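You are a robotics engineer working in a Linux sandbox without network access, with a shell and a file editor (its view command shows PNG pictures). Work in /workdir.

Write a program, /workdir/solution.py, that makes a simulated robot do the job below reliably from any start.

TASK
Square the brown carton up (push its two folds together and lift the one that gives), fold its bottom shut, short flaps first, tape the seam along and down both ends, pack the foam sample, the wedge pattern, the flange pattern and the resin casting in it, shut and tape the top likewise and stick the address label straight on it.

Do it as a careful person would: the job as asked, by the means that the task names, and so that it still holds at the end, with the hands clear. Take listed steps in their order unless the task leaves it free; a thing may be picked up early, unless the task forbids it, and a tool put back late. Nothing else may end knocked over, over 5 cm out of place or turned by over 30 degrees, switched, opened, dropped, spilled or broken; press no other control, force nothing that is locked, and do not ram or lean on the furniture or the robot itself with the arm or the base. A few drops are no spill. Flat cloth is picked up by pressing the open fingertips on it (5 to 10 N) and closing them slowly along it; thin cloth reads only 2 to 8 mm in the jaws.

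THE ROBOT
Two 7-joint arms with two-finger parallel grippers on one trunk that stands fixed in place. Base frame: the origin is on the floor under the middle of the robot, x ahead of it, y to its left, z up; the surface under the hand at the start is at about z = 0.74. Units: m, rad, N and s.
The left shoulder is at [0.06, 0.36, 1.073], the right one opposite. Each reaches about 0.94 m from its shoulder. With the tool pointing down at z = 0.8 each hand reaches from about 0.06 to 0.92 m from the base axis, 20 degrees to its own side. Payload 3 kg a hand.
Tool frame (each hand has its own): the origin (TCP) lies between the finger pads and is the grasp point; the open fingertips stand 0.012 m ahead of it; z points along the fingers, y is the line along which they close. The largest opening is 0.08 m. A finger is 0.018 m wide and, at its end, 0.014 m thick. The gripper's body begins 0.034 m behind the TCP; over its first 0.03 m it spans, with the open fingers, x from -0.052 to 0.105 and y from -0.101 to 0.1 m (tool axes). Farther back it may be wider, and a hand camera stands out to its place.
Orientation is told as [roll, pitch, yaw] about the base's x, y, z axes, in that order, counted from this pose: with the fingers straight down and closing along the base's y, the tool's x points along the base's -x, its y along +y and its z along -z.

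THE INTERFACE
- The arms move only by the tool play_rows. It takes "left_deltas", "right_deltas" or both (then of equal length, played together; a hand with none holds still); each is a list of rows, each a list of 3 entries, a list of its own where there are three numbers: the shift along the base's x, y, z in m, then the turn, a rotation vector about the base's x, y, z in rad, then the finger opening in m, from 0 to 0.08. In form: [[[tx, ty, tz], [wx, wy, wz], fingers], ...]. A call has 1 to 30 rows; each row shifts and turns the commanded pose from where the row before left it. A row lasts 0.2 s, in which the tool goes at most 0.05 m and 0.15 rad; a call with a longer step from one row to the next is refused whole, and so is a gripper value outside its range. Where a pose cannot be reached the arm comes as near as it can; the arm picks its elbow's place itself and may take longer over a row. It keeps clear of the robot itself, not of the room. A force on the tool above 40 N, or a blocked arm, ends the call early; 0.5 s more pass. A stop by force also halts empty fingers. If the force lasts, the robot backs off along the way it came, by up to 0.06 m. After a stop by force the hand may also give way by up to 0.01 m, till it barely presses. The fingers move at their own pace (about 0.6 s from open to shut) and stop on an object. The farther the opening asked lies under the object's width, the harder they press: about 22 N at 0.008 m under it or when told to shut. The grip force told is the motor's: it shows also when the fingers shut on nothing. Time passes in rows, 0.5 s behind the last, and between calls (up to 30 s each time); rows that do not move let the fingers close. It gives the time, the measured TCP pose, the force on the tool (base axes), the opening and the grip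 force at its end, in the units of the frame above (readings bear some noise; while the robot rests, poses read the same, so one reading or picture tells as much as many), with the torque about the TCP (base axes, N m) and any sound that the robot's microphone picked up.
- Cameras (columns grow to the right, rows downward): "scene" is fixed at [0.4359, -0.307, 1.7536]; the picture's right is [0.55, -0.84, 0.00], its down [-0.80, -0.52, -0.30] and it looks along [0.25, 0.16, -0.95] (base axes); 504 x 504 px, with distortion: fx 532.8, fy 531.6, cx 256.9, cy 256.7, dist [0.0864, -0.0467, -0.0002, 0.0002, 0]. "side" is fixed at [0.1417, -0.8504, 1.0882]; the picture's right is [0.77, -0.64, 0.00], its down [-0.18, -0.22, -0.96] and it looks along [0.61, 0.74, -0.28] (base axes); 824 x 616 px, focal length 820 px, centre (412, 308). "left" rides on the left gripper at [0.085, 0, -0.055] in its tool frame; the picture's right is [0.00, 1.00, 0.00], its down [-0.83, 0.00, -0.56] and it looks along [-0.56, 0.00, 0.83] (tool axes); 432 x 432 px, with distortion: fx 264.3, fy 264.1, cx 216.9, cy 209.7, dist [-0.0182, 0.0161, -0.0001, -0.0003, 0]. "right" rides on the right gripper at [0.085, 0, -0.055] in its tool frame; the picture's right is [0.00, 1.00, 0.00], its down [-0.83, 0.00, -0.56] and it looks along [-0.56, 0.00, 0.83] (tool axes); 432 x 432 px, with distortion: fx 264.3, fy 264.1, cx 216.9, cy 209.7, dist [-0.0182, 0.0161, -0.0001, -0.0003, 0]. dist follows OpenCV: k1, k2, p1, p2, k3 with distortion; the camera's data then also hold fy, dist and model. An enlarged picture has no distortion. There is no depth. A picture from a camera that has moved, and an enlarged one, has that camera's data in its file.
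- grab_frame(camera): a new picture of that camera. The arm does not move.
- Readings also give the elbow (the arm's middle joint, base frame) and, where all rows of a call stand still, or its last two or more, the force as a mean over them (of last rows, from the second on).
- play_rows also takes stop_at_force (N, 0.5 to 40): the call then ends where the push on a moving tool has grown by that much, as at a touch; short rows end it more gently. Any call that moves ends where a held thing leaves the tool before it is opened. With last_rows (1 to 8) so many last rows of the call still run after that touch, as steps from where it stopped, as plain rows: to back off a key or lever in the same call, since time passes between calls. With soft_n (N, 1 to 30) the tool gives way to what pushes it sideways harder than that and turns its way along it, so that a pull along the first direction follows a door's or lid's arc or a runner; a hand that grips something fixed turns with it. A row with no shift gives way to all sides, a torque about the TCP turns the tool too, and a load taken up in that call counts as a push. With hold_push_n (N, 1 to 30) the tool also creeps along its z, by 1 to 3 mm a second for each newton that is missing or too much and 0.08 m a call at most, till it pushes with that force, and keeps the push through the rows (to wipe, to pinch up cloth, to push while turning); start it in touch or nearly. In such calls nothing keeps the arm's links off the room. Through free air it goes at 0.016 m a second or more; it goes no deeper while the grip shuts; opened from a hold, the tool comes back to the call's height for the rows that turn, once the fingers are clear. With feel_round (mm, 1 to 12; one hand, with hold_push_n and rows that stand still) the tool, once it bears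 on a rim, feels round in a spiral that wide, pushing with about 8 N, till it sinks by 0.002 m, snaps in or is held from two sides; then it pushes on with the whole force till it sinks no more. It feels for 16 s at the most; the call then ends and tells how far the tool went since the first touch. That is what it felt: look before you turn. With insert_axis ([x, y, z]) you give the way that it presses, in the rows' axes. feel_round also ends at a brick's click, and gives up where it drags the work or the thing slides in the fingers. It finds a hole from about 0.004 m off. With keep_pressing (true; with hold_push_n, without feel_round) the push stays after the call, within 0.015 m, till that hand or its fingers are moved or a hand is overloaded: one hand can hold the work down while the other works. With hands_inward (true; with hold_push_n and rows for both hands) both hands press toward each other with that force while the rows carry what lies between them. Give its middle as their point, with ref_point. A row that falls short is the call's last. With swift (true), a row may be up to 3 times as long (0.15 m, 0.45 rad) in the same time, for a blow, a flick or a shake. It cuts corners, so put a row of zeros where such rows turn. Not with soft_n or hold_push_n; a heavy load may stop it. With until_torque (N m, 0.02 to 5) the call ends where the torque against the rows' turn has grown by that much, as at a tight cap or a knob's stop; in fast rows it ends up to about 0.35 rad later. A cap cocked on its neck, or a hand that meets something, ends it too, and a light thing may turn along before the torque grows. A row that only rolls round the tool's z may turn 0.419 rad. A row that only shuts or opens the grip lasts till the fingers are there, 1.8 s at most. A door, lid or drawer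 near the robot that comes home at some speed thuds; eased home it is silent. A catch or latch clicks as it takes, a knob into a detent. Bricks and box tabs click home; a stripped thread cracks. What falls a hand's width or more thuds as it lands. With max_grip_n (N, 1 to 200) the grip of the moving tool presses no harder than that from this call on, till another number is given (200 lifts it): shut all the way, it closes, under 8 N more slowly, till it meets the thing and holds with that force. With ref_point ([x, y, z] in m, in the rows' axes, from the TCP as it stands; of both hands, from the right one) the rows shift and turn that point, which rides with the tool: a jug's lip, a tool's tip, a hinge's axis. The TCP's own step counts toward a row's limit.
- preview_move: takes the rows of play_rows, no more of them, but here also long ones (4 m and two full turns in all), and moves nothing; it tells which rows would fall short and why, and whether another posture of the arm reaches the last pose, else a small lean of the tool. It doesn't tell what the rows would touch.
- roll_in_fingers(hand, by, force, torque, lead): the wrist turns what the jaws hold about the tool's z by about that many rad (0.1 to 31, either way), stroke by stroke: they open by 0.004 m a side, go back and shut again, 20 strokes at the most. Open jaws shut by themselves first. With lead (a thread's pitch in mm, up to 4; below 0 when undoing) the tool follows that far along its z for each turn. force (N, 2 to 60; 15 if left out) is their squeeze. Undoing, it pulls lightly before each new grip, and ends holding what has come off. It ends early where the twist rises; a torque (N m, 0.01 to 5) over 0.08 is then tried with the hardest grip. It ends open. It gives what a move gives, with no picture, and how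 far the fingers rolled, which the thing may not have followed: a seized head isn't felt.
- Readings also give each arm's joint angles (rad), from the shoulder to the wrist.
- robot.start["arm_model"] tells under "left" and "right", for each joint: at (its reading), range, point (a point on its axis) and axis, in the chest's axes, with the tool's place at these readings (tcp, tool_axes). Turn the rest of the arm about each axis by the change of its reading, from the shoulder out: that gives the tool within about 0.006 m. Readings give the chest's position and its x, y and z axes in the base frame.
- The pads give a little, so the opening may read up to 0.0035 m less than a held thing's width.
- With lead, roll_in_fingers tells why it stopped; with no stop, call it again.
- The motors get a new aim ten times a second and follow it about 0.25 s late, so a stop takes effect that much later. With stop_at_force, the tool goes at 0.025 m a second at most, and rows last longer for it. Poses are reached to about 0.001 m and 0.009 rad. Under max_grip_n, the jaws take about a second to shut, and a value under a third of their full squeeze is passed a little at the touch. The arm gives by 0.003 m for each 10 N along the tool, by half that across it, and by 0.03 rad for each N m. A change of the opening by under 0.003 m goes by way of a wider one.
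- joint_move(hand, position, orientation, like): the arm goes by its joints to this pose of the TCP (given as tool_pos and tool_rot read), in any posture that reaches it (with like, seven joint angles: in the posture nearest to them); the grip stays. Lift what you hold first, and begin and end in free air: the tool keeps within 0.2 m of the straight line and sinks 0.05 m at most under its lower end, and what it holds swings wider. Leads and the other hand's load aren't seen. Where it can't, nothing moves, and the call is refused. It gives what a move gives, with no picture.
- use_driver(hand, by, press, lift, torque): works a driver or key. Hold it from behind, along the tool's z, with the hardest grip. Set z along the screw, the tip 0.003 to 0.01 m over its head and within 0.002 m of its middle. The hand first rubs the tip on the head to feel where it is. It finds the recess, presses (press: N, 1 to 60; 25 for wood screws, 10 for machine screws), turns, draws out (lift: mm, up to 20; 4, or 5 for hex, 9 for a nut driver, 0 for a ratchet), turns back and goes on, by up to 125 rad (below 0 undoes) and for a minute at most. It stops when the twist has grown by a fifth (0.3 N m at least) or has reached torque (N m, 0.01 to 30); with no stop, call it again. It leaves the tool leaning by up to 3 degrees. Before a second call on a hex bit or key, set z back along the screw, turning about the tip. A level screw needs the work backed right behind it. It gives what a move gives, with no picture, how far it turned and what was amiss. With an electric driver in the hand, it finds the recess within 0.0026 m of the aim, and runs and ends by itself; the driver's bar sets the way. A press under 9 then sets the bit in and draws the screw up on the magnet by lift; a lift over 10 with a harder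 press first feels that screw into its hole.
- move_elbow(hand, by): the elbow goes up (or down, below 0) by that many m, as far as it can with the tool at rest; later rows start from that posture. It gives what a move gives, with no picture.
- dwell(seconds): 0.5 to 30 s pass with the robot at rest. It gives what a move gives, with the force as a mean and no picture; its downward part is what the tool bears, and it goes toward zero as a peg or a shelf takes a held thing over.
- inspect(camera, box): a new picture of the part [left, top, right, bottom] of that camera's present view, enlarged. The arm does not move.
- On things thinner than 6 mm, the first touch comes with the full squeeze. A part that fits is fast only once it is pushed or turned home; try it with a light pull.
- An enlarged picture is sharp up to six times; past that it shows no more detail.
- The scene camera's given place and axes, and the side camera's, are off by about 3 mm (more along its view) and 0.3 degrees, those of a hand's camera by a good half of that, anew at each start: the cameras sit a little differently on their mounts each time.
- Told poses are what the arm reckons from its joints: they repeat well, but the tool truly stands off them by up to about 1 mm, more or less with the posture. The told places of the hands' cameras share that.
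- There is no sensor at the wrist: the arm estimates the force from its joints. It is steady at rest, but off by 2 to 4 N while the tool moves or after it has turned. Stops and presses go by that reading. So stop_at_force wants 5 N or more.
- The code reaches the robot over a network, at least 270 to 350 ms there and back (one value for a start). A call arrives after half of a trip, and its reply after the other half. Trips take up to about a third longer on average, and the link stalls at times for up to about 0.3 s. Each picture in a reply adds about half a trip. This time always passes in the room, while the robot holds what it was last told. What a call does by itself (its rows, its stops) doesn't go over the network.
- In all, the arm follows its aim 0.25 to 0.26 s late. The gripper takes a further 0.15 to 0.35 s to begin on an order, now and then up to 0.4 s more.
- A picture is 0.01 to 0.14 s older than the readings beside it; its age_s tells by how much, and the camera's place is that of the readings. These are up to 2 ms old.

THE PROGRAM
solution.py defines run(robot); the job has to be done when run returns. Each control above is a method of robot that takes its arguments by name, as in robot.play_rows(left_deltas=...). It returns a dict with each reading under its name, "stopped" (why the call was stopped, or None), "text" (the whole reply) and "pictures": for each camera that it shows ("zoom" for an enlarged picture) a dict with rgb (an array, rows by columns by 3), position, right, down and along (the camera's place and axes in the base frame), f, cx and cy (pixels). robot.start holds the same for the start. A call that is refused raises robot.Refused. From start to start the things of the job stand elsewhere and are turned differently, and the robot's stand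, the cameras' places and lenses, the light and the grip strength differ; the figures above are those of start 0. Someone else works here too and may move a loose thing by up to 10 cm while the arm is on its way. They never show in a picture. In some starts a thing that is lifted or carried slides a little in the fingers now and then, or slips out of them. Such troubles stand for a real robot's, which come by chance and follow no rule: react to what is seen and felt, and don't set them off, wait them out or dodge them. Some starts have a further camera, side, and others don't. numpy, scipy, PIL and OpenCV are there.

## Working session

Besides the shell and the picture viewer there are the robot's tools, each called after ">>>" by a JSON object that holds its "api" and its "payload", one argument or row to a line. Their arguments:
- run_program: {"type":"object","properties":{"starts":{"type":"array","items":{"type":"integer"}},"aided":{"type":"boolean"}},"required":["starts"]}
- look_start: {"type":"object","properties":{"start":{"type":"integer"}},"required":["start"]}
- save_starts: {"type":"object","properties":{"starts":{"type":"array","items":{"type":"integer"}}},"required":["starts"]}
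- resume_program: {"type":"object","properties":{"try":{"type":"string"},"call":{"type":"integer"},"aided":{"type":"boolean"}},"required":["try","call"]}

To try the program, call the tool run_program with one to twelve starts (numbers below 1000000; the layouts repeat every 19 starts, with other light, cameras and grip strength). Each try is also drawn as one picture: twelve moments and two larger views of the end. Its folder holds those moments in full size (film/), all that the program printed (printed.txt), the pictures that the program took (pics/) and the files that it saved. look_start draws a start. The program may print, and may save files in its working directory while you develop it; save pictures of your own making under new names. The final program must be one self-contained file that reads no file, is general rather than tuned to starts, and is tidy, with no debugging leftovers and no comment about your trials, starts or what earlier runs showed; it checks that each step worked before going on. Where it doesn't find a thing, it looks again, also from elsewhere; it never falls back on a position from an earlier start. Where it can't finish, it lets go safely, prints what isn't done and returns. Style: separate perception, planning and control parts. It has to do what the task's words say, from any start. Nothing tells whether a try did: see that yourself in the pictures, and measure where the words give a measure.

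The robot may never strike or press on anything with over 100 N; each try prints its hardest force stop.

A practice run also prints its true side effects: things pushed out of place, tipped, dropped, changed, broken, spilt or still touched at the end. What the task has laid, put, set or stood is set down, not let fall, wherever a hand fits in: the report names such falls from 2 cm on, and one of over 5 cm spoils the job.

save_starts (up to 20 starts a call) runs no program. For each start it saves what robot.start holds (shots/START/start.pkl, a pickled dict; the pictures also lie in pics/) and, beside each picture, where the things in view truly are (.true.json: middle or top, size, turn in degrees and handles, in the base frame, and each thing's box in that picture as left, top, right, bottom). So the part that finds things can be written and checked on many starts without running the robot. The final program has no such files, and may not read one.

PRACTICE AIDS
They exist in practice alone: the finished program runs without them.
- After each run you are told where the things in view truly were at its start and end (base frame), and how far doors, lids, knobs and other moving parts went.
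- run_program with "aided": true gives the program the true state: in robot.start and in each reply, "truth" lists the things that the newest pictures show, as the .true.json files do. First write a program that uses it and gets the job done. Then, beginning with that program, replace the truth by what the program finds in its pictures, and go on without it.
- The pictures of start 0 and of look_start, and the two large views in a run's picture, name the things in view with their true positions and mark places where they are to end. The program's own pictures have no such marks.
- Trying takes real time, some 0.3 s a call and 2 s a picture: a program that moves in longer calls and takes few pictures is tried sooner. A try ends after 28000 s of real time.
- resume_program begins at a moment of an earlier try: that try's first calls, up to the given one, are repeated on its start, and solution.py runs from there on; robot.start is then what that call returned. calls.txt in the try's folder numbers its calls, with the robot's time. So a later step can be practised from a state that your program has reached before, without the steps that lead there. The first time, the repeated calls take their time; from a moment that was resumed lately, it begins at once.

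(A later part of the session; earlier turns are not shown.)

```bash
cd /workdir; cat src/1_geometry.py src/3_planning.py
```

```text
"""Square up, tape, pack and label a folding carton with two arms.

The parts are geometry, perception, planning, control and the job itself.
Lengths are in metres and angles in degrees.  The carton's own frame lies on
the table under its middle, with x along the seam to the robot's right and y
away from the robot.
"""
import functools
import itertools
import re
from typing import NamedTuple, Optional

import cv2
import numpy as np
from scipy.spatial import cKDTree
from scipy.spatial.transform import Rotation

# ======================================================================
# Geometry: helpers and the shapes of the things
# ======================================================================

X, Y, Z = np.eye(3)
DOWN = np.diag([-1.0, 1.0, -1.0])
HANDS = ("left", "right")
TABLE = 0.74

CARD = 0.0035                    # thickness of the board
LENGTH, WIDTH, FLAP = 0.22, 0.16, 0.08
END = LENGTH / 2 + CARD          # outside of an end wall
SIDE = WIDTH / 2 + CARD          # outside of a long wall
SHORT_HINGE, LONG_HINGE = 0.044, 0.048   # from the middle of the walls
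SHUT = LONG_HINGE + CARD / 2     # outside of a shut end
STILTS = LONG_HINGE + FLAP + 0.001       # the middle, standing on open flaps
FLOOR = 0.008                    # inside floor over the table
FLAT_MIDDLE = 0.08               # middle of the flat carton from its front wall's
OPEN, CLOSED = (0, 0, 0, 0), (90, 90, 90, 90)   # left, right, near, far flap
LABEL_LENGTH, LABEL_WIDTH, FEEDER_HEIGHT = 0.114, 0.076, 0.075


class Trouble(Exception):
    """A step did not go as planned."""


def vec(*values):
    return np.array(values, float)


def unit(v):
    return np.asarray(v, float) / np.linalg.norm(v)


def sin(angle):
    return np.sin(np.radians(angle))


def cos(angle):
    return np.cos(np.radians(angle))


def wrap(angle, period=360):
    return (angle + period / 2) % period - period / 2


def heading(angle):
    return vec(cos(angle), sin(angle), 0)


def bearing(v):
    return np.degrees(np.arctan2(v[1], v[0]))


def spin(axis, angle):
    """Rotation about a unit axis."""
    cross = np.cross(np.eye(3), axis)
    return np.eye(3) + sin(angle) * cross + (1 - cos(angle)) * cross @ cross


def rotation_vector(matrix):
    return Rotation.from_matrix(matrix).as_rotvec()


def frame(z, x):
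    """Tool orientation with the fingers along z and the camera toward x."""
    z = unit(z)
    x = unit(x - z * (x @ z))
    return np.column_stack([x, np.cross(z, x), z])


class Place(NamedTuple):
    """A position and direction on the table."""
    x: float
    y: float
    yaw: float

    @property
    def origin(self):
        return vec(self.x, self.y, TABLE)

    @property
    def axes(self):
        c, s = cos(self.yaw), sin(self.yaw)
        return np.array([[c, -s, 0], [s, c, 0], [0, 0, 1]])

    def to_base(self, points):
        return np.asarray(points) @ self.axes.T + self.origin

    def to_local(self, points):
        return (np.asarray(points) - self.origin) @ self.axes

    def moved(self, dx, dy, turn=0.0):
        return Place(self.x + dx, self.y + dy, wrap(self.yaw + turn))

    def toward(self, other, share):
        return self.moved(share * (other.x - self.x), share * (other.y - self.y),
                          share * wrap(other.yaw - self.yaw))

    def distance(self, other):
        return np.hypot(self.x - other.x, self.y - other.y)

    def near(self, other, distance, angle):
        return self.distance(other) < distance and abs(wrap(self.yaw - other.yaw)) < angle


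class Pose(NamedTuple):
    """A tool pose, with the finger opening and the least number of rows to reach it."""
    p: np.ndarray
    R: np.ndarray
    grip: Optional[float] = None
    rows: int = 1

    def shifted(self, offset):
        return self._replace(p=self.p + offset)

    def up(self, height):
        return self.shifted(Z * height)

    def jaws(self, grip):
        return self._replace(grip=grip)

    def slow(self, rows):
        return self._replace(rows=rows)

    def at(self, place):
        """This pose, given in a place's frame, in the base frame."""
        return self._replace(p=place.to_base(self.p), R=place.axes @ self.R)

    def carry(self, points):
        return np.asarray(points) @ self.R.T + self.p

    def holding(self, hold):
        """The tool pose that puts a thing here; hold is the thing's pose in the tool frame."""
        R = self.R @ hold.R.T
        return self._replace(p=self.p - R @ hold.p, R=R)


class Box(NamedTuple):
    """An obstacle that rises from the table."""
    place: Place
    lo: np.ndarray
    hi: np.ndarray

    @staticmethod
    def about(place, parts):
        points = np.vstack(parts)
        return Box(place, vec(*points.min(0)[:2], -1), points.max(0))

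    def gap(self, points):
        """The distance to the nearest of the points; below 0 where one lies inside."""
        local = self.place.to_local(points)
        beyond = np.maximum(self.lo - local, local - self.hi)
        return (np.linalg.norm(np.maximum(beyond, 0), axis=1) + np.minimum(beyond.max(1), 0)).min()


class Table(NamedTuple):
    front: float
    left: float
    board: Place                 # the foot of the instruction board, facing away from the robot


def block(lo, hi):
    return np.array(list(itertools.product(*zip(lo, hi))), float)


def prism(outline, bottom, top):
    return np.array([(x, y, z) for z in (bottom, top) for x, y in outline])


def oval(rx, ry, power=2.0, centre=(0, 0), corners=20):
    angles = np.arange(corners) * 360 / corners
    shape = [np.sign(v) * np.abs(v) ** (2 / power) for v in (cos(angles), sin(angles))]
    return np.column_stack(shape) * (rx, ry) + centre


def slab(corner, *edges):
    return corner + block((0, 0, 0), (1, 1, 1)) @ np.array(edges)


def carton_panels(angle, lower, upper):
    """The twelve panels, with the tube along y and the front wall's inside at z = 0.

    The walls are opened to the angle; lower and upper hold the flaps' folds.
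    """
    rise = X * cos(angle) + Z * sin(angle)
    out = X * sin(angle) - Z * cos(angle)
    corner = -X * LENGTH / 2
    walls = [(corner, rise * WIDTH, -out, SHORT_HINGE),
             (-corner, rise * WIDTH, out, SHORT_HINGE),
             (corner, X * LENGTH, -Z, LONG_HINGE),
             (corner + rise * WIDTH, X * LENGTH, Z, LONG_HINGE)]
    panels = []
    for index, (start, span, outward, hinge) in enumerate(walls):
        panels.append(slab(start - Y * hinge, span, Y * 2 * hinge, outward * CARD))
        slot = unit(span) * 0.003
        for end, fold in ((-Y, lower[index]), (Y, upper[index])):
            along = end * cos(fold) - outward * sin(fold)
            face = (outward * cos(fold) + end * sin(fold)) * CARD
            root = start + slot + end * hinge + (outward * CARD - face) / 2
            panels.append(slab(root, span - 2 * slot, along * FLAP, face))
    return panels


def lying_carton(angle, near=OPEN):
    return [p + Z * CARD for p in carton_panels(angle, near, OPEN)]


def standing_carton(middle, upper, angle=90):
    """The carton on its open flaps (middle STILTS) or on its shut bottom (SHUT)."""
    lower = OPEN if middle == STILTS else CLOSED
    centre = vec(cos(angle), sin(angle), 0) * WIDTH / 2
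    return [p[:, [0, 2, 1]] - centre + Z * middle for p in carton_panels(angle, lower, upper)]


def hand_parts(opening):
    """The gripper in its tool frame; the first four parts are the fingers."""
    half = opening / 2
    finger = [block((-0.009, half, -0.010), (0.009, half + 0.014, 0.012)),
              block((-0.010, half + 0.003, -0.034), (0.010, half + 0.026, -0.010))]
    return finger + [part * (1, -1, 1) for part in finger] + [
        block((-0.026, -0.101, -0.100), (0.026, 0.101, -0.034)),
        block((0.070, -0.018, -0.080), (0.108, 0.018, -0.045)),
        block((-0.055, -0.020, -0.080), (-0.030, 0.020, -0.040)),
        block((-0.050, -0.050, -0.270), (0.050, 0.050, -0.100))]


class Item(NamedTuple):
    """A thing to pack, as it rests on the table."""
    colour: str
    parts: list
    grip_at: float = 0.0         # along its length
    slack: float = 0.0           # how far from there it may also be held
    grip_width: float = 0.0      # where it is not the whole width
    round: bool = False

    @property
    def lo(self):
        return np.vstack(self.parts).min(0)

    @property
    def hi(self):
        return np.vstack(self.parts).max(0)

    @property
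    def width(self):
        return self.grip_width or self.hi[1] - self.lo[1]

    def grip_height(self, lean):
        """Fingers that lean stay above a foot that is wider than the part they hold."""
        return self.hi[2] - 0.001 + bool(self.grip_width) * (0.001 + 0.009 * abs(sin(lean)))

    def fits(self, opening):
        return self.width - 0.012 < opening < self.hi[1] - self.lo[1] + 0.012

    def tumbled(self, axis, angle):
        parts = [part @ spin(axis, angle).T for part in self.parts]
        lo, hi = np.vstack(parts).min(0), np.vstack(parts).max(0)
        base = vec(*(lo + hi)[:2] / 2, lo[2])
        return Item(self.colour, [part - base for part in parts])

    def postures(self):
        """The ways it may lie after a fall, the usual one first."""
        return [self] + [self.tumbled(X, angle) for angle in (180, 90, -90)]


ITEMS = {
    "foam sample": Item("green", [block((-0.04, -0.0225, 0), (0.04, 0.0225, 0.03))], 0.0, 0.022),
    "wedge pattern": Item("yellow", [prism([(-0.04, -0.021), (0.04, -0.021), (0.04, -0.007),
                                            (-0.02, 0.021), (-0.04, 0.021)], 0, 0.026)], -0.012, 0.008),
    "flange pattern": Item("red", [prism(oval(0.027, 0.027), 0, 0.017),
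                                   prism(oval(0.016, 0.016), 0.017, 0.03)], 0.0, 0.0, 0.033, True),
    "resin casting": Item("blue", [prism(oval(0.034, 0.018, 2.8), 0, 0.034)], 0.0, 0.008),
}

def on_board(*points):
    """Points on the instruction board, given to the right of its middle and up from its foot."""
    return np.array([(up * sin(30), -right, up * cos(30)) for right, up in points])


BOARD_HALF_WIDTH, BOARD_HEIGHT = 0.21, 0.3
DRAWINGS = [on_board((0.054, 0.01), (0.147, 0.01), (0.147, 0.08), (0.054, 0.08)),
            on_board((-0.12, 0.088), (-0.055, 0.062), (-0.055, 0.035), (-0.085, 0.011), (-0.149, 0.039), (-0.149, 0.065)),
            on_board((-0.098, 0.155), (-0.067, 0.175), (-0.005, 0.148), (-0.007, 0.122), (-0.035, 0.1), (-0.097, 0.13)),
            on_board((0.117, 0.252), (0.15, 0.266), (0.184, 0.25), (0.183, 0.215), (0.153, 0.197), (0.118, 0.217))]

# The tape gun on its side, with x along the handle toward the roller.
GUN_AXIS = 0.029                 # height of its middle plane
GUN_GRIP = 0.058
GUN_HANDLE = block((-0.058, -0.0105, GUN_AXIS - 0.016), (0.069, 0.0105, GUN_AXIS + 0.016))
GUN_ROLL = prism(oval(0.054, 0.054, centre=(0.130, 0.027), corners=28), 0.005, 0.053)
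GUN_HUB = prism(oval(0.036, 0.036, centre=(0.130, 0.027), corners=24), 0.052, 0.053)
GUN_ROLLER = vec(0.2355, -0.034, GUN_AXIS)
GUN_BLADE = vec(0.2245, -0.009, GUN_AXIS)
GUN_NOSE = block((0.17, -0.047, 0.004), (0.248, -0.005, 0.054))
GUN_PARTS = [GUN_HANDLE, GUN_ROLL, GUN_NOSE]
ROLLER_RADIUS = 0.012


def gun_on_edge(side):
    """The pose of the gun when it stands on its edge, with its plate toward this side along y."""
    R = spin(Y, -7 if side > 0 else -22) @ spin(X, 90 * side)
    lowest = ((np.vstack(GUN_PARTS) - Z * GUN_AXIS) @ R[2]).min()
    return Pose(-R @ Z * GUN_AXIS - Z * lowest, R)


def gun_hold(slip=0.0, along=0.0, deeper=0.0, across=0.0):
    """The gun's pose in the tool frame, turned and shifted from the planned grip."""
    R = spin(Y, -slip) @ DOWN
    return Pose(vec(-along, across, deeper) - R @ vec(GUN_GRIP, 0, GUN_AXIS), R)


# The label with x along its length, away from its free end, and the feeder under it.
LABEL = block((-LABEL_LENGTH / 2, -LABEL_WIDTH / 2, -0.0001),
              (LABEL_LENGTH / 2, LABEL_WIDTH / 2, 0.0001))
FEEDER = block((-0.034, -0.06, 0), (0.084, 0.06, FEEDER_HEIGHT))
LABEL_GRIP = 0.053               # from its middle


def label_hold(droop=12.0, turn=0.0, along=0.0, across=0.0):
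    """The label's pose in the tool frame, when held by its free end."""
    R = np.column_stack([Z, X, Y]) @ spin(Z, turn) @ spin(Y, droop)
    return Pose(R @ vec(LABEL_GRIP + along, across, 0), R)


# ======================================================================
# Planning: strokes
# ======================================================================
# A stroke is a list of (left, right) tool poses, in which None keeps a hand still.
# Unless a function says otherwise, its poses are in the carton's frame.

SHOULDERS = {"left": vec(0.06, 0.36, 1.073), "right": vec(0.06, -0.36, 1.073)}
SIDES = {"left": 1, "right": -1}
REACH = 0.705                    # from the shoulder to the wrist
CAMERA, CAMERA_TILT = vec(0.085, 0, -0.055), 34.0


def alone(hand, *poses):
    return [(pose, None) if hand == "left" else (None, pose) for pose in poses]


def at(place, stroke):
    return [tuple(pose and pose.at(place) for pose in pair) for pair in stroke]


def slow(pair, rows):
    return tuple(pose.slow(rows) for pose in pair)


def raised(pair, height):
    return tuple(pose.up(height) for pose in pair)


def stretch(hand, pose):
    """How far the wrist has to be from the shoulder."""
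    fingers = pose.R[:, 2]
    wrist = pose.p - 0.21 * fingers - SHOULDERS[hand]
    return np.linalg.norm(wrist - 0.088 * unit(wrist - fingers * (wrist @ fingers)))


def twist(hand, pose):
    """The tool's yaw, counted so that it never wraps within the wrist's range, and that range's middle."""
    middle = bearing(pose.p - SHOULDERS[hand]) - 45 * SIDES[hand]
    turn = pose.R @ DOWN
    yaw = bearing((turn[0, 0] + turn[1, 1], turn[1, 0] - turn[0, 1]))
    return middle + wrap(yaw - middle), middle


def wrist_allows(hand, pose):
    yaw, middle = twist(hand, pose)
    return abs(yaw - middle) < 150


def reachable(hand, pose):
    return stretch(hand, pose) < REACH and wrist_allows(hand, pose)


def least_lean(hand, place, pose_for, leans):
    """The first of the leans at which the hand reaches its pose, else the last."""
    return next((lean for lean in leans if stretch(hand, pose_for(lean).at(place)) < REACH), leans[-1])


def tipped(toward, lean, camera=None):
    """Fingers leaning from straight down toward a side; the camera trails unless given."""
    return frame(toward * sin(lean) - Z * cos(lean), -toward if camera is None else camera)


def fingertip(point, R, grip, edge=(-0.009, 0, 0.012)):
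    """The pose that puts this edge of the fingertips at the point."""
    return Pose(point - R @ edge, R, grip)


def looking(target, azimuth, elevation, distance):
    """The pose from which a hand's camera looks at the target."""
    direction = heading(azimuth) * cos(elevation) - Z * sin(elevation)
    R = spin(Z, azimuth) @ spin(Y, elevation + CAMERA_TILT - 90) @ DOWN
    return Pose(target - direction * distance - R @ CAMERA, R)
< truncated lines 415-536 >
...(roll[0], start, pivot) + at(pivot, roll[1:])
            + glide(roll[-1], pivot, end) + at(end, leave[1:]))


def pressing_on_top(top, fold=90):
    """Each hand with one finger on either long flap."""
    radius = 0.066
    return tuple(fingertip(vec(-side * 0.09, 0, top + radius * cos(fold)), tipped(side * X, 33),
                           2 * (SIDE - radius * sin(fold)), (0.009, 0, 0.012)) for side in (1, -1))


def pressing_down(top):
    """The fingers close in step with the long flaps, so that they don't rub and shift the carton."""
    first = pressing_on_top(top, 42)
    return [raised(first, 0.08), raised(first, 0.02)] + [slow(pressing_on_top(top, fold), 2) for fold in range(42, 91, 12)]


def sliding_stroke(start, end, middle, flaps):
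    """Base frame: the standing carton is slid by pressing on its folded top, or else by its near flap."""
    if min(flaps[2:]) > 25:
        down = pressing_down(middle + SHUT)
        pressed = raised(down[-1], -0.003)
        take, leave = at(start, down + [pressed]), [pressed] + down[::-1]
        pressed = slow(pressed, 1)
    else:
        along = Z * cos(flaps[2]) + Y * sin(flaps[2])
        pose = Pose(vec(0, CARD / 2 - SIDE, middle + LONG_HINGE) + along * 0.068, frame(-along, X), 0.06)
        pressed = None, pose.jaws(0.0)
        take = alone("left", LEFT_ASIDE) + at(start, alone(
            "right", pose.up(0.09), pose.shifted(along * 0.035).slow(2), pose.slow(3), pressed[1].slow(5)))
        leave = alone("right", pressed[1].slow(2), pose.slow(4), pose.shifted(along * 0.04), pose.up(0.1))
    return take + glide(pressed, start, end, 0.01) + at(end, leave)


def on_flap(R, grip, hinge, inward, fold, radius, press):
    """The pose in which the fingertips bear on the outside of a flap."""
    along = Z * cos(fold) + inward * sin(fold)
    outward = Z * sin(fold) - inward * cos(fold)
    extent = np.abs(outward @ R[:, :2]) @ (0.009, grip / 2 + 0.014)
    return fingertip(hinge + along * radius + outward * (CARD + extent - press), R, grip, (0, 0, 0.012))


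def short_flap_stroke(middle, overbend):
    """Both short flaps are bent in past square, so that they stay low."""
    inset = 0.03 if middle == STILTS else 0.055

    def pair(fold, press=0.0025):
        lean = np.interp(fold, (90, 130), (40, 30))
        radius = np.interp(fold, (60, 90, 130), (0.052, 0.045, 0.036))
        return tuple(on_flap(tipped(side * X, lean, -Y), 0.0,
                             vec(-side * LENGTH / 2, -inset, middle + SHORT_HINGE),
                             side * X, fold, radius, press) for side in (1, -1))

    return ([raised(pair(0, -0.07), 0.1), raised(pair(0, -0.05), 0.02), slow(pair(0, -0.008), 2)]
            + [pair(fold) for fold in (*range(0, 91, 9), *np.linspace(97, overbend, 6))]
            + [pair(fold, 0) for fold in np.linspace(overbend - 10, 60, 7)]
            + [raised(pair(20, 0), 0.02), raised(pair(0, -0.03), 0.1)])


def far_flap_pose(middle, start, lean, fold, press=0.002):
    """The left hand behind the far flap; while the flap leans out, the fingers' side bears on its edge."""
    slope = np.interp(fold, (start, 80), (lean, 0))
    R = frame(vec(0.05, slope, -1), Y)
    hinge = vec(0, WIDTH / 2, middle + LONG_HINGE)
    if np.radians(fold) < np.arctan(slope):
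        edge = hinge + Y * (CARD - press) + FLAP * (Z * cos(fold) - Y * sin(fold))
        return fingertip(edge + R[:, 2] * 0.02, R, 0.0)
    radius = np.interp(fold, (0, 50, 90), (0.06, 0.051, 0.044))
    return on_flap(R, 0.0, hinge, -Y, fold, radius, press)


def far_flap_lean(place, middle, start):
    return least_lean("left", place,
                      lambda lean: far_flap_pose(middle, start, lean, start, -0.014).up(0.04),
                      np.arange(0, 0.8, 0.03))


def long_flap_stroke(place, middle, near, far):
    """The left hand holds the short flaps down while the right folds the near flap, then folds the far one."""
    def holding(lean):
        return Pose(vec(0, 0.045, middle + SHORT_HINGE + CARD - 0.001), frame(X * lean - Z, Y), 0.08)

    def near_flap(fold, press=0.002):
        radius = np.interp(fold, (0, 50, 90), (0.062, 0.052, 0.044))
        return on_flap(tipped(Y, 58), 0.04, vec(0, -WIDTH / 2, middle + LONG_HINGE), Y, fold, radius, press)

    def folds(start):
        return *np.arange(start, 46, 5), *range(52, 91, 7)

    def far_flap(fold, press=0.002):
        return far_flap_pose(middle, far, lean, fold, press)

    hold = holding(least_lean("left", place, lambda k: holding(k).up(0.115), np.arange(0, 0.3, 0.03)))
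    lean = far_flap_lean(place, middle, far)
    brace = fingertip(vec(0, -SIDE, middle + 0.033), tipped(Y, 56), 0.05)
    back = (88, 76, 64, 52, 40)
    aside = Pose(vec(0.13, -0.15 + 0.07 * sin(min(near, 0)), middle + 0.15), tipped(Y, 30))
    stroke = [(hold.shifted(vec(-0.05, 0, 0.15)), aside),
              (hold.up(0.11), near_flap(near, -0.025)), (hold.up(0.05).slow(3), near_flap(near, -0.008))]
    stroke += alone("left", hold.slow(5))
    stroke += alone("right", *map(near_flap, folds(near)), near_flap(90, 0.004))
    stroke += alone("left", hold.up(0.05).slow(3), hold.up(0.115), far_flap(far, -0.014).up(0.04),
                    far_flap(far, -0.014), far_flap(far, -0.004))
    stroke += alone("right", *[near_flap(fold, 0) for fold in back], near_flap(30, -0.015),
                    brace.shifted(vec(0, -0.015, 0.03)), brace.shifted(-Y * 0.01), brace.slow(3))
    stroke += alone("left", *map(far_flap, folds(far)), far_flap(90, 0.003),
                    *[far_flap(fold, 0) for fold in back])
    return stroke + [(far_flap(35, -0.015).up(0.06), brace.shifted(-Y * 0.02)), (None, aside)]


def flaring_stroke():
    """The long flaps of the open top are bent outward, to let a hand in."""
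    hinge = vec(0, WIDTH / 2, SHUT + LONG_HINGE)

    def far(angle, gap):
        R = frame(vec(0.15, 0.05 + 0.38 * np.radians(angle), -1), Y)
        point = hinge + 0.057 * (Z * cos(angle) + Y * sin(angle)) - Y * gap
        return fingertip(point, R, 0.03, (0.009, 0, 0.012))

    def near(angle, gap):
        along, lean = Z * cos(angle) - Y * sin(angle), tipped(Y, 42)
        point = along * FLAP + lean[:, 2] * 0.02 if angle < 42 else along * 0.06
        return fingertip(hinge * (1, -1, 1) + point + Y * gap, spin(Z, 24) @ lean, 0.0,
                         (0.009, 0.014, 0.012))

    def pair(share, gap=0.0):
        return far(58 * share, gap), near(68 * share, gap)

    first = far(0, 0.01).shifted(vec(-0.05, 0, 0.09)), near(0, 0).shifted(vec(0.1, -0.01, 0.09))
    return ([first, raised(pair(0, 0.01), 0.045), slow(pair(0, 0.01), 2), pair(0, 0.002)]
            + [pair(share) for share in (*np.linspace(0.09, 1, 11), *np.linspace(0.85, 0.22, 5))]
            + [raised(pair(0.22), 0.06), (None, first[1].shifted(X * 0.08))])


def gun_at(x, z, tilt):
    """The gun's pose with its roller in the seam's plane; its handle is upright at a tilt of 40."""
    along = X * sin(40 - tilt) - Z * cos(40 - tilt)
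    R = np.column_stack([along, np.cross(-Y, along), -Y])
    return Pose(vec(x, 0, z) - R @ GUN_ROLLER, R)


GUN_LEVEL = Pose(vec(0.61, -0.5, 0.96), spin(Z, 87) @ DOWN)


def gun_way(place, top):
    """Base frame: tool poses that bring the gun from level to upright beside the carton.

    Its weight stays in the plane of the jaws, so that it does not twist in them.
    """
    ready = gun_at(END + 0.07, top, 53).holding(gun_hold()).at(place)
    yaw = place.yaw + 256
    way = [GUN_LEVEL]
    for share in np.linspace(0, 1, 10)[1:]:
        R = spin(Z, 100 + (yaw - 100) * share ** 2) @ spin(Y, 90 * share) @ spin(Z, -13) @ DOWN
        way.append(Pose(GUN_LEVEL.p + share * (ready.p - GUN_LEVEL.p), R))
    return way + [ready]


def gun_hoist(gun, turn):
    """Base frame: held by its handle's end, the gun swings up about its nose till it hangs from the fingers."""
    nose = vec(GUN_NOSE[:, 0].max(), 0, GUN_NOSE[:, 2].min())
    R = spin(Y, -25) @ spin(Z, turn) @ DOWN
    arc = [Pose(nose + spin(Y, angle) @ (vec(-0.04, 0, GUN_AXIS) - nose), R, 0.0).at(gun) for angle in range(0, 91, 3)]
    return arc + [arc[-1].up(0.012)]


class Taping(NamedTuple):
    """The strokes that lay one strip of tape, in their order."""
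    hold_flaps: list
    anchor: list
    onto_top: list
    along_top: list
    hold_carton: list
    down_end: list
    let_carton_go: list
    cut: list
    leave: list


def taping_strokes(top, hold, extra=0.0):
    """The roller goes up the right end, along the seam and down the left end; extra presses harder."""
    def gun(x, z, tilt, rows=1):
        return gun_at(x, top + z, tilt).holding(hold).slow(rows)

    def blade_clear(tilt):
        return max(ROLLER_RADIUS, (gun_at(0, 0, tilt).carry(GUN_BLADE))[0] - 0.001)

    wall, ride, steep, last = ROLLER_RADIUS - 0.007 - extra, 0.007 - extra / 2, 72, -36
    down = [pair[0] for pair in pressing_down(top)]
    flaps = down[-1]
    finger = Pose(vec(-0.02, 0.05, top + 0.012), frame(-Z, Y), 0.0)
    over = [finger.shifted(vec(-0.36, -0.01, 0.24)), finger.shifted(vec(-0.16, 0.01, 0.2)), finger.up(0.12)]

    hold_flaps = alone("left", down[0].shifted(vec(-0.05, 0, 0.03)), *down[1:], flaps.up(-0.005).slow(3))
    anchor = alone("right", gun(END + 0.035, -0.04, steep), gun(END + 0.017, -0.04, steep, 2),
                   gun(END + wall, -0.04, steep, 4), gun(END + wall, -0.04, steep, 2),
                   gun(END + wall, -0.005, steep, 7))
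    onto_top = alone("right", *[gun(END + radius * cos(angle), radius * sin(angle), min(steep, 119 - angle), 2)
                                for angle, radius in ((15, wall + 0.002), (35, 0.008), (60, 0.009), (90, 0.0095))],
                     gun(END - 0.02, ride + 0.001, 25, 3), gun(END - 0.06, ride, 22, 4))
    onto_top += alone("left", flaps.shifted(vec(-0.02, 0, 0.02)).slow(2), flaps.shifted(vec(-0.14, 0, 0.12)), over[0])
    along_top = alone("right", gun(-END, ride, 22, 14),
                      *[gun(-END - 0.009 * sin(angle), 0.009 * cos(angle), 22 - 47 * angle / 90, 2)
                        for angle in range(15, 91, 15)], gun(-END - 0.014, -0.006, last, 3))
    hold_carton = alone("left", *over[1:], finger.up(0.025), finger.slow(3), finger.up(-0.006).slow(3))
    down_end = alone("right", gun(-END - wall + 0.001, -0.006, last, 3), gun(-END - wall + 0.001, -0.04, last, 7),
                     gun(-END - wall + 0.001, -0.04, last, 2), gun(-END - ROLLER_RADIUS, -0.04, last, 2))
    cut = alone("right", *[gun(-END - blade_clear(tilt), -0.04, tilt) for tilt in range(last + 6, 21, 6)],
                gun(-END - 0.04, -0.035, 18, 3), gun(-END - 0.06, 0.075, 30, 6))
    return Taping(hold_flaps, anchor, onto_top, along_top, hold_carton, down_end,
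                  alone("left", *over[:2][::-1]), cut, alone("right", gun(END + 0.03, 0.07, 48, 8)))


def gun_escape(place, top, tool):
    """Base frame: tool poses that take the roller off the carton from wherever it is, and up."""
    x, _, z = place.to_local(tool.carry(gun_hold().carry(GUN_ROLLER)))
    off = tool.shifted(place.axes @ X * np.sign(x) * 0.035 * (z < top + 0.004))
    return [off.slow(4), off.up(max(top + 0.07 - z, 0.0)).slow(6)]


class Stowing(NamedTuple):
    """How an item goes in: the hand is as long as the carton, so it tilts to reach to either side."""
    name: str
    tilt: float                  # fingers toward the right end
    lean: float                  # fingers away from the robot
    push: Optional[tuple] = None  # tilt beside the item, then place and opening of the upright hand


PACKING = (Stowing("foam sample", -25, 12, (6, -0.005, 0.08)),
           Stowing("wedge pattern", 9, 5, (-21, 0.005, 0.08)),
           Stowing("flange pattern", 9, 5, (-21, -0.003, 0.0)),
           Stowing("resin casting", -12, 8))


def inside(tilt, lean, height, x=None):
    """The left hand in the open carton, as far to the side as its tilt allows."""
    if x is None:
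        x = np.sign(tilt) * (LENGTH / 2 - 0.004 - 0.1 * cos(tilt) + 0.034 * abs(sin(tilt)))
    R = spin(Y, -tilt) @ spin(X, lean) @ frame(-Z, Y)
    return Pose(vec(x, -np.interp(lean, (5, 12), (0.02, 0.011)), height), R)


LABEL_POSTURES = ([0.5, 0.4, -0.2, 2.0, -2.3, 0.3, 1.0], [-0.2, 0.6, 0.9, 2.0, -2.5, 0.1, 1.0],
                  [1.4, 0.8, -0.9, 2.0, 2.4, 0.4, -3.3])


def label_grasp(label):
    """Base frame: the left hand at the free end of the label on its feeder."""
    R = frame(X * cos(33) - Z * sin(33), Y)
    return Pose(vec(-LABEL_GRIP, 0, FEEDER_HEIGHT + 0.005), R, 0.03).at(label)


def label_pick_stroke(label):
    """Base frame: to the label's free end, and then off with it."""
    grasp, back = label_grasp(label), -heading(label.yaw)
    there = alone("left", grasp.shifted(back * 0.06 + Z * 0.16), grasp.shifted(back * 0.04 + Z * 0.05),
                  grasp.shifted(back * 0.035 + Z * 0.003).slow(4), grasp.slow(5), grasp.jaws(0.0).slow(5))
    away = alone("left", *[grasp.jaws(0.0).shifted(back * x + Z * z).slow(rows)
                           for x, z, rows in ((0.02, 0.02, 4), (0.06, 0.07, 5), (0.07, 0.16, 3))])
    return there, away


LABEL_SPOT = vec(-0.025, -0.0415, 2 * SHUT)      # its middle, on the near flap


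def label_hover(hold, height):
    """The left hand with the label's far end at this height over its place, straight along the seam."""
    R = frame(X * cos(20) - Z * sin(20), Y)
    R = spin(Z, -bearing(R @ hold.R[:, 0])) @ R
    far_end = LABEL_SPOT + X * LABEL_LENGTH / 2 + Z * height
    return Pose(far_end - R @ hold.carry(X * LABEL_LENGTH / 2), R, 0.0)


def dab(x, grip):
    """Right-hand poses that press once on the label."""
    pose = Pose(LABEL_SPOT + vec(x, 0, 0.0105), frame(vec(-0.15, 0, -1), X), grip)
    return [pose.up(0.014), pose.slow(3), pose]


def labelling_stroke(hold):
    """The far end goes down first and is pressed on; then the left hand lets go and the rest is pressed."""
    touch = label_hover(hold, 0.0)
    far_end = LABEL_SPOT + X * LABEL_LENGTH / 2
    span = far_end - touch.p
    lowered = [touch._replace(p=far_end - vec(np.sqrt(span[0] ** 2 + span[2] ** 2 - height ** 2), span[1], -height))
               for height in np.linspace(-span[2], 0.024, 4)]
    let_go = lowered[-1].up(0.003).jaws(0.012)
    first = dab(0.045, 0.03) + dab(0.022, 0.03)
    stroke = alone("left", touch.up(0.015), *[pose.slow(3) for pose in lowered])
    stroke += alone("right", first[0].up(0.1), *first)
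    stroke += alone("left", let_go.slow(4), let_go.shifted(-X * 0.03).slow(6), Pose(let_go.p + vec(-0.1, 0, 0.12), tipped(X, 45, Y)))
    return stroke + pressing_stroke()


def pressing_stroke():
    spots = np.linspace(0.047, -0.047, 5)
    poses = [pose for x in spots[1:] for pose in dab(x, 0.0) + dab(x, 0.0)[:1]]
    poses += [dab(spots[-1], 0.044)[0].slow(3)]
    poses += [pose for x in spots[::-1] for pose in dab(x, 0.044) + dab(x, 0.044)[:1]]
    return alone("right", dab(spots[1], 0.03)[0], dab(spots[1], 0.0)[0].slow(3), *poses, poses[-1].up(0.1))
```

```bash
cd /workdir; sed -n 72,200p src/3_planning.py
```

```text
    direction = heading(azimuth) * cos(elevation) - Z * sin(elevation)
    R = spin(Z, azimuth) @ spin(Y, elevation + CAMERA_TILT - 90) @ DOWN
    return Pose(target - direction * distance - R @ CAMERA, R)


LEFT_ASIDE = looking(vec(0.55, 0.4, TABLE), 0, 72, 0.5)


def survey_poses(x):
    """Base frame: both cameras looking down on the table at this distance from the robot."""
    return tuple(looking(vec(x, y, TABLE), 0, 72, 0.53).jaws(0.08) for y in (0.12, -0.44))


def carton_view_poses(place, height):
    """Base frame: each camera sees its own end of the carton and the near wall."""
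    target = place.to_base(Z * height)
    yaw = np.clip(place.yaw, -115, -85)
    return tuple(looking(target, yaw + turn, 50, 0.44).jaws(0.08) for turn in (38, 142))


def inside_view_poses(place):
    """Base frame: the left camera over the open carton, and the right one well aside."""
    return (Pose(vec(0, -0.03, 0.35), tipped(Y, 16, Y), 0.08).at(place),
            looking(place.to_base(Z * 0.08), place.yaw + 165, 45, 0.56))


def drag_stroke(start, end, radius, skew):
    """Base frame: both hands press on the flat carton and slide it from start to end."""
    angle = skew - 90 - start.toward(end, 0.5).yaw
    span = min(radius / max(abs(cos(angle)), 0.01), 0.105 / max(abs(sin(angle)), 0.01))

    def pressing(hand):
        inward = heading(angle) * SIDES[hand]
        point = X * FLAT_MIDDLE - inward * span
        point[2] = 0.0045 + 0.0056 * np.clip((point[0] + LENGTH / 2) / WIDTH, 0, 1)

        def pose_for(lean):
            return fingertip(point, tipped(inward, lean), 0.0, (0.009, 0, 0.012))

        return pose_for(max(least_lean(hand, place, lambda lean: pose_for(lean).up(0.05),
                                       (6, 10, 14, 18, 22)) for place in (start, end)))

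    pair = tuple(map(pressing, HANDS))
    stroke = at(start, [raised(pair, 0.13), raised(pair, 0.05), slow(raised(pair, 0.006), 4),
                        slow(pair, 3)])
    return stroke + glide(pair, start, end, 0.012) + at(end, [slow(pair, 2), slow(raised(pair, 0.01), 2), raised(pair, 0.1)])


def squaring_strokes(start=2.0, tip=0.0045, firm=0.0065):
    """Squeeze the folds together and lift the right one, then bend the walls past square.

    The right fingers bear down on their fold by firm, so that the carton does not slide.
    """
    def stop(lean, squeeze):
        point = vec(squeeze - LENGTH / 2, 0, 0.001 + 0.018 * sin(lean))
        return fingertip(point, tipped(X, lean), 0.05)

    def fold(angle, squeeze=0.0, press=0.0):
        point = vec(LENGTH / 2 + WIDTH * cos(angle) - squeeze, 0, tip + WIDTH * sin(angle) - press)
        return fingertip(point, tipped(-X, 15, -Y), 0.018, (0, -0.009, 0.012))

    def press(angle):
        return np.interp(angle, (30, 60, 80, 105, 130), (0, firm / 2, firm, firm, firm / 2))

    def lifting(angle):
        return (stop(np.interp(angle, (25, 55), (5, 25)),
                     np.interp(angle, (10, 30, 50, 70, 90), (0.009, 0.004, 0.002, -0.002, -0.016))),
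                fold(angle, np.interp(angle, (10, 30, 70, 90), (0.009, 0.004, 0.001, 0)), press(angle)))

    apart = stop(5, -0.011), fold(start, -0.011)
    angles = [a for a in (3, 4, 6, 8, 11, 14, 17, 20, *range(25, 91, 5)) if a > start]
    lift = [raised(apart, 0.045), slow(raised(apart, 0.01), 4), slow(apart, 3),
            slow((stop(5, 0), fold(start)), 2), slow(lifting(start), 3)] + list(map(lifting, angles))
    aside = lift[-1][0]
    bend = alone("left", aside.shifted(vec(-0.03, 0, 0.01)), aside.shifted(vec(-0.12, 0, 0.14)))
    bend += alone("right", *[fold(a, 0, press(a)) for a in np.linspace(94, 132, 9)],
                  *[fold(a, 0, press(a) * (a > 75)) for a in np.linspace(132, 68, 13)],
                  fold(64).shifted(vec(0.004, 0, 0.008)).slow(3),
                  fold(64).shifted(vec(0.03, 0, 0.03)).slow(3))
    return [raised(apart, 0.13)], lift, bend


class Turn(NamedTuple):
    """A turn of the carton about its length, clamped between the hands by its end walls."""
    before: float                # heights of its middle
    after: float
    grip: tuple                  # from its middle, away from the robot and up
    roll: float                  # of the hands at first, away from the robot
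    sweep: float


STAND_UP = Turn(SIDE, STILTS, (-0.012, 0.012), -45, 90)
SHIFT = Turn(STILTS, STILTS, (0.0, 0.0), 0, 0)
LAY_DOWN = Turn(STILTS, SIDE, (0.0, 0.015), 55, -90)
SET_UPRIGHT = Turn(SIDE, SHUT + 0.001, (0.012, 0.02), 58, -90)


def carrying_strokes(turn):
    """Taking hold, turning on the spot and letting go."""
    def clamp(share, gap, lift=0.0, rows=1):
        angle = turn.sweep * share
        height = turn.before * cos(angle) + turn.after * abs(sin(angle)) + lift
        point = Z * height + spin(X, -angle) @ vec(0, *turn.grip)
        return tuple(fingertip(point - side * X * (END + gap),
                               spin(X, -turn.roll - angle) @ tipped(side * X, 50), 0.05).slow(rows)
                     for side in (1, -1))

    take = [clamp(0, 0.06, 0.14), clamp(0, 0.05, 0.05), clamp(0, 0.045, 0, 3), clamp(0, 0.025, 0, 2),
            clamp(0, -0.004, 0, 7), clamp(0, -0.004, 0.015, 2)]
    roll = [clamp(share, -0.004, 0.015) for share in np.linspace(0, 1, 13 if turn.sweep else 1)]
    leave = [clamp(1, -0.004, 0.015), clamp(1, -0.004, -0.0005, 3), clamp(1, -0.004, -0.0005, 2),
             clamp(1, 0.006, 0, 3), clamp(1, 0.04, 0.02), clamp(1, 0.06, 0.14)]
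    return take, roll, leave


def glide(pair, start, end, step=0.02):
    """Base frame: the hands ride with the carton from start to end."""
    steps = int(max(start.distance(end), abs(wrap(end.yaw - start.yaw)) / 250) / step) + 1
    return [at(start.toward(end, (k + 1) / steps), [pair])[0] for k in range(steps)]


def carrying_stroke(turn, start, pivot, end):
    """Base frame: the whole way, with the turn made at the pivot."""
    take, roll, leave = carrying_strokes(turn)
    return (at(start, take) + glide(roll[0], start, pivot) + at(pivot, roll[1:])
            + glide(roll[-1], pivot, end) + at(end, leave[1:]))


def pressing_on_top(top, fold=90):
```

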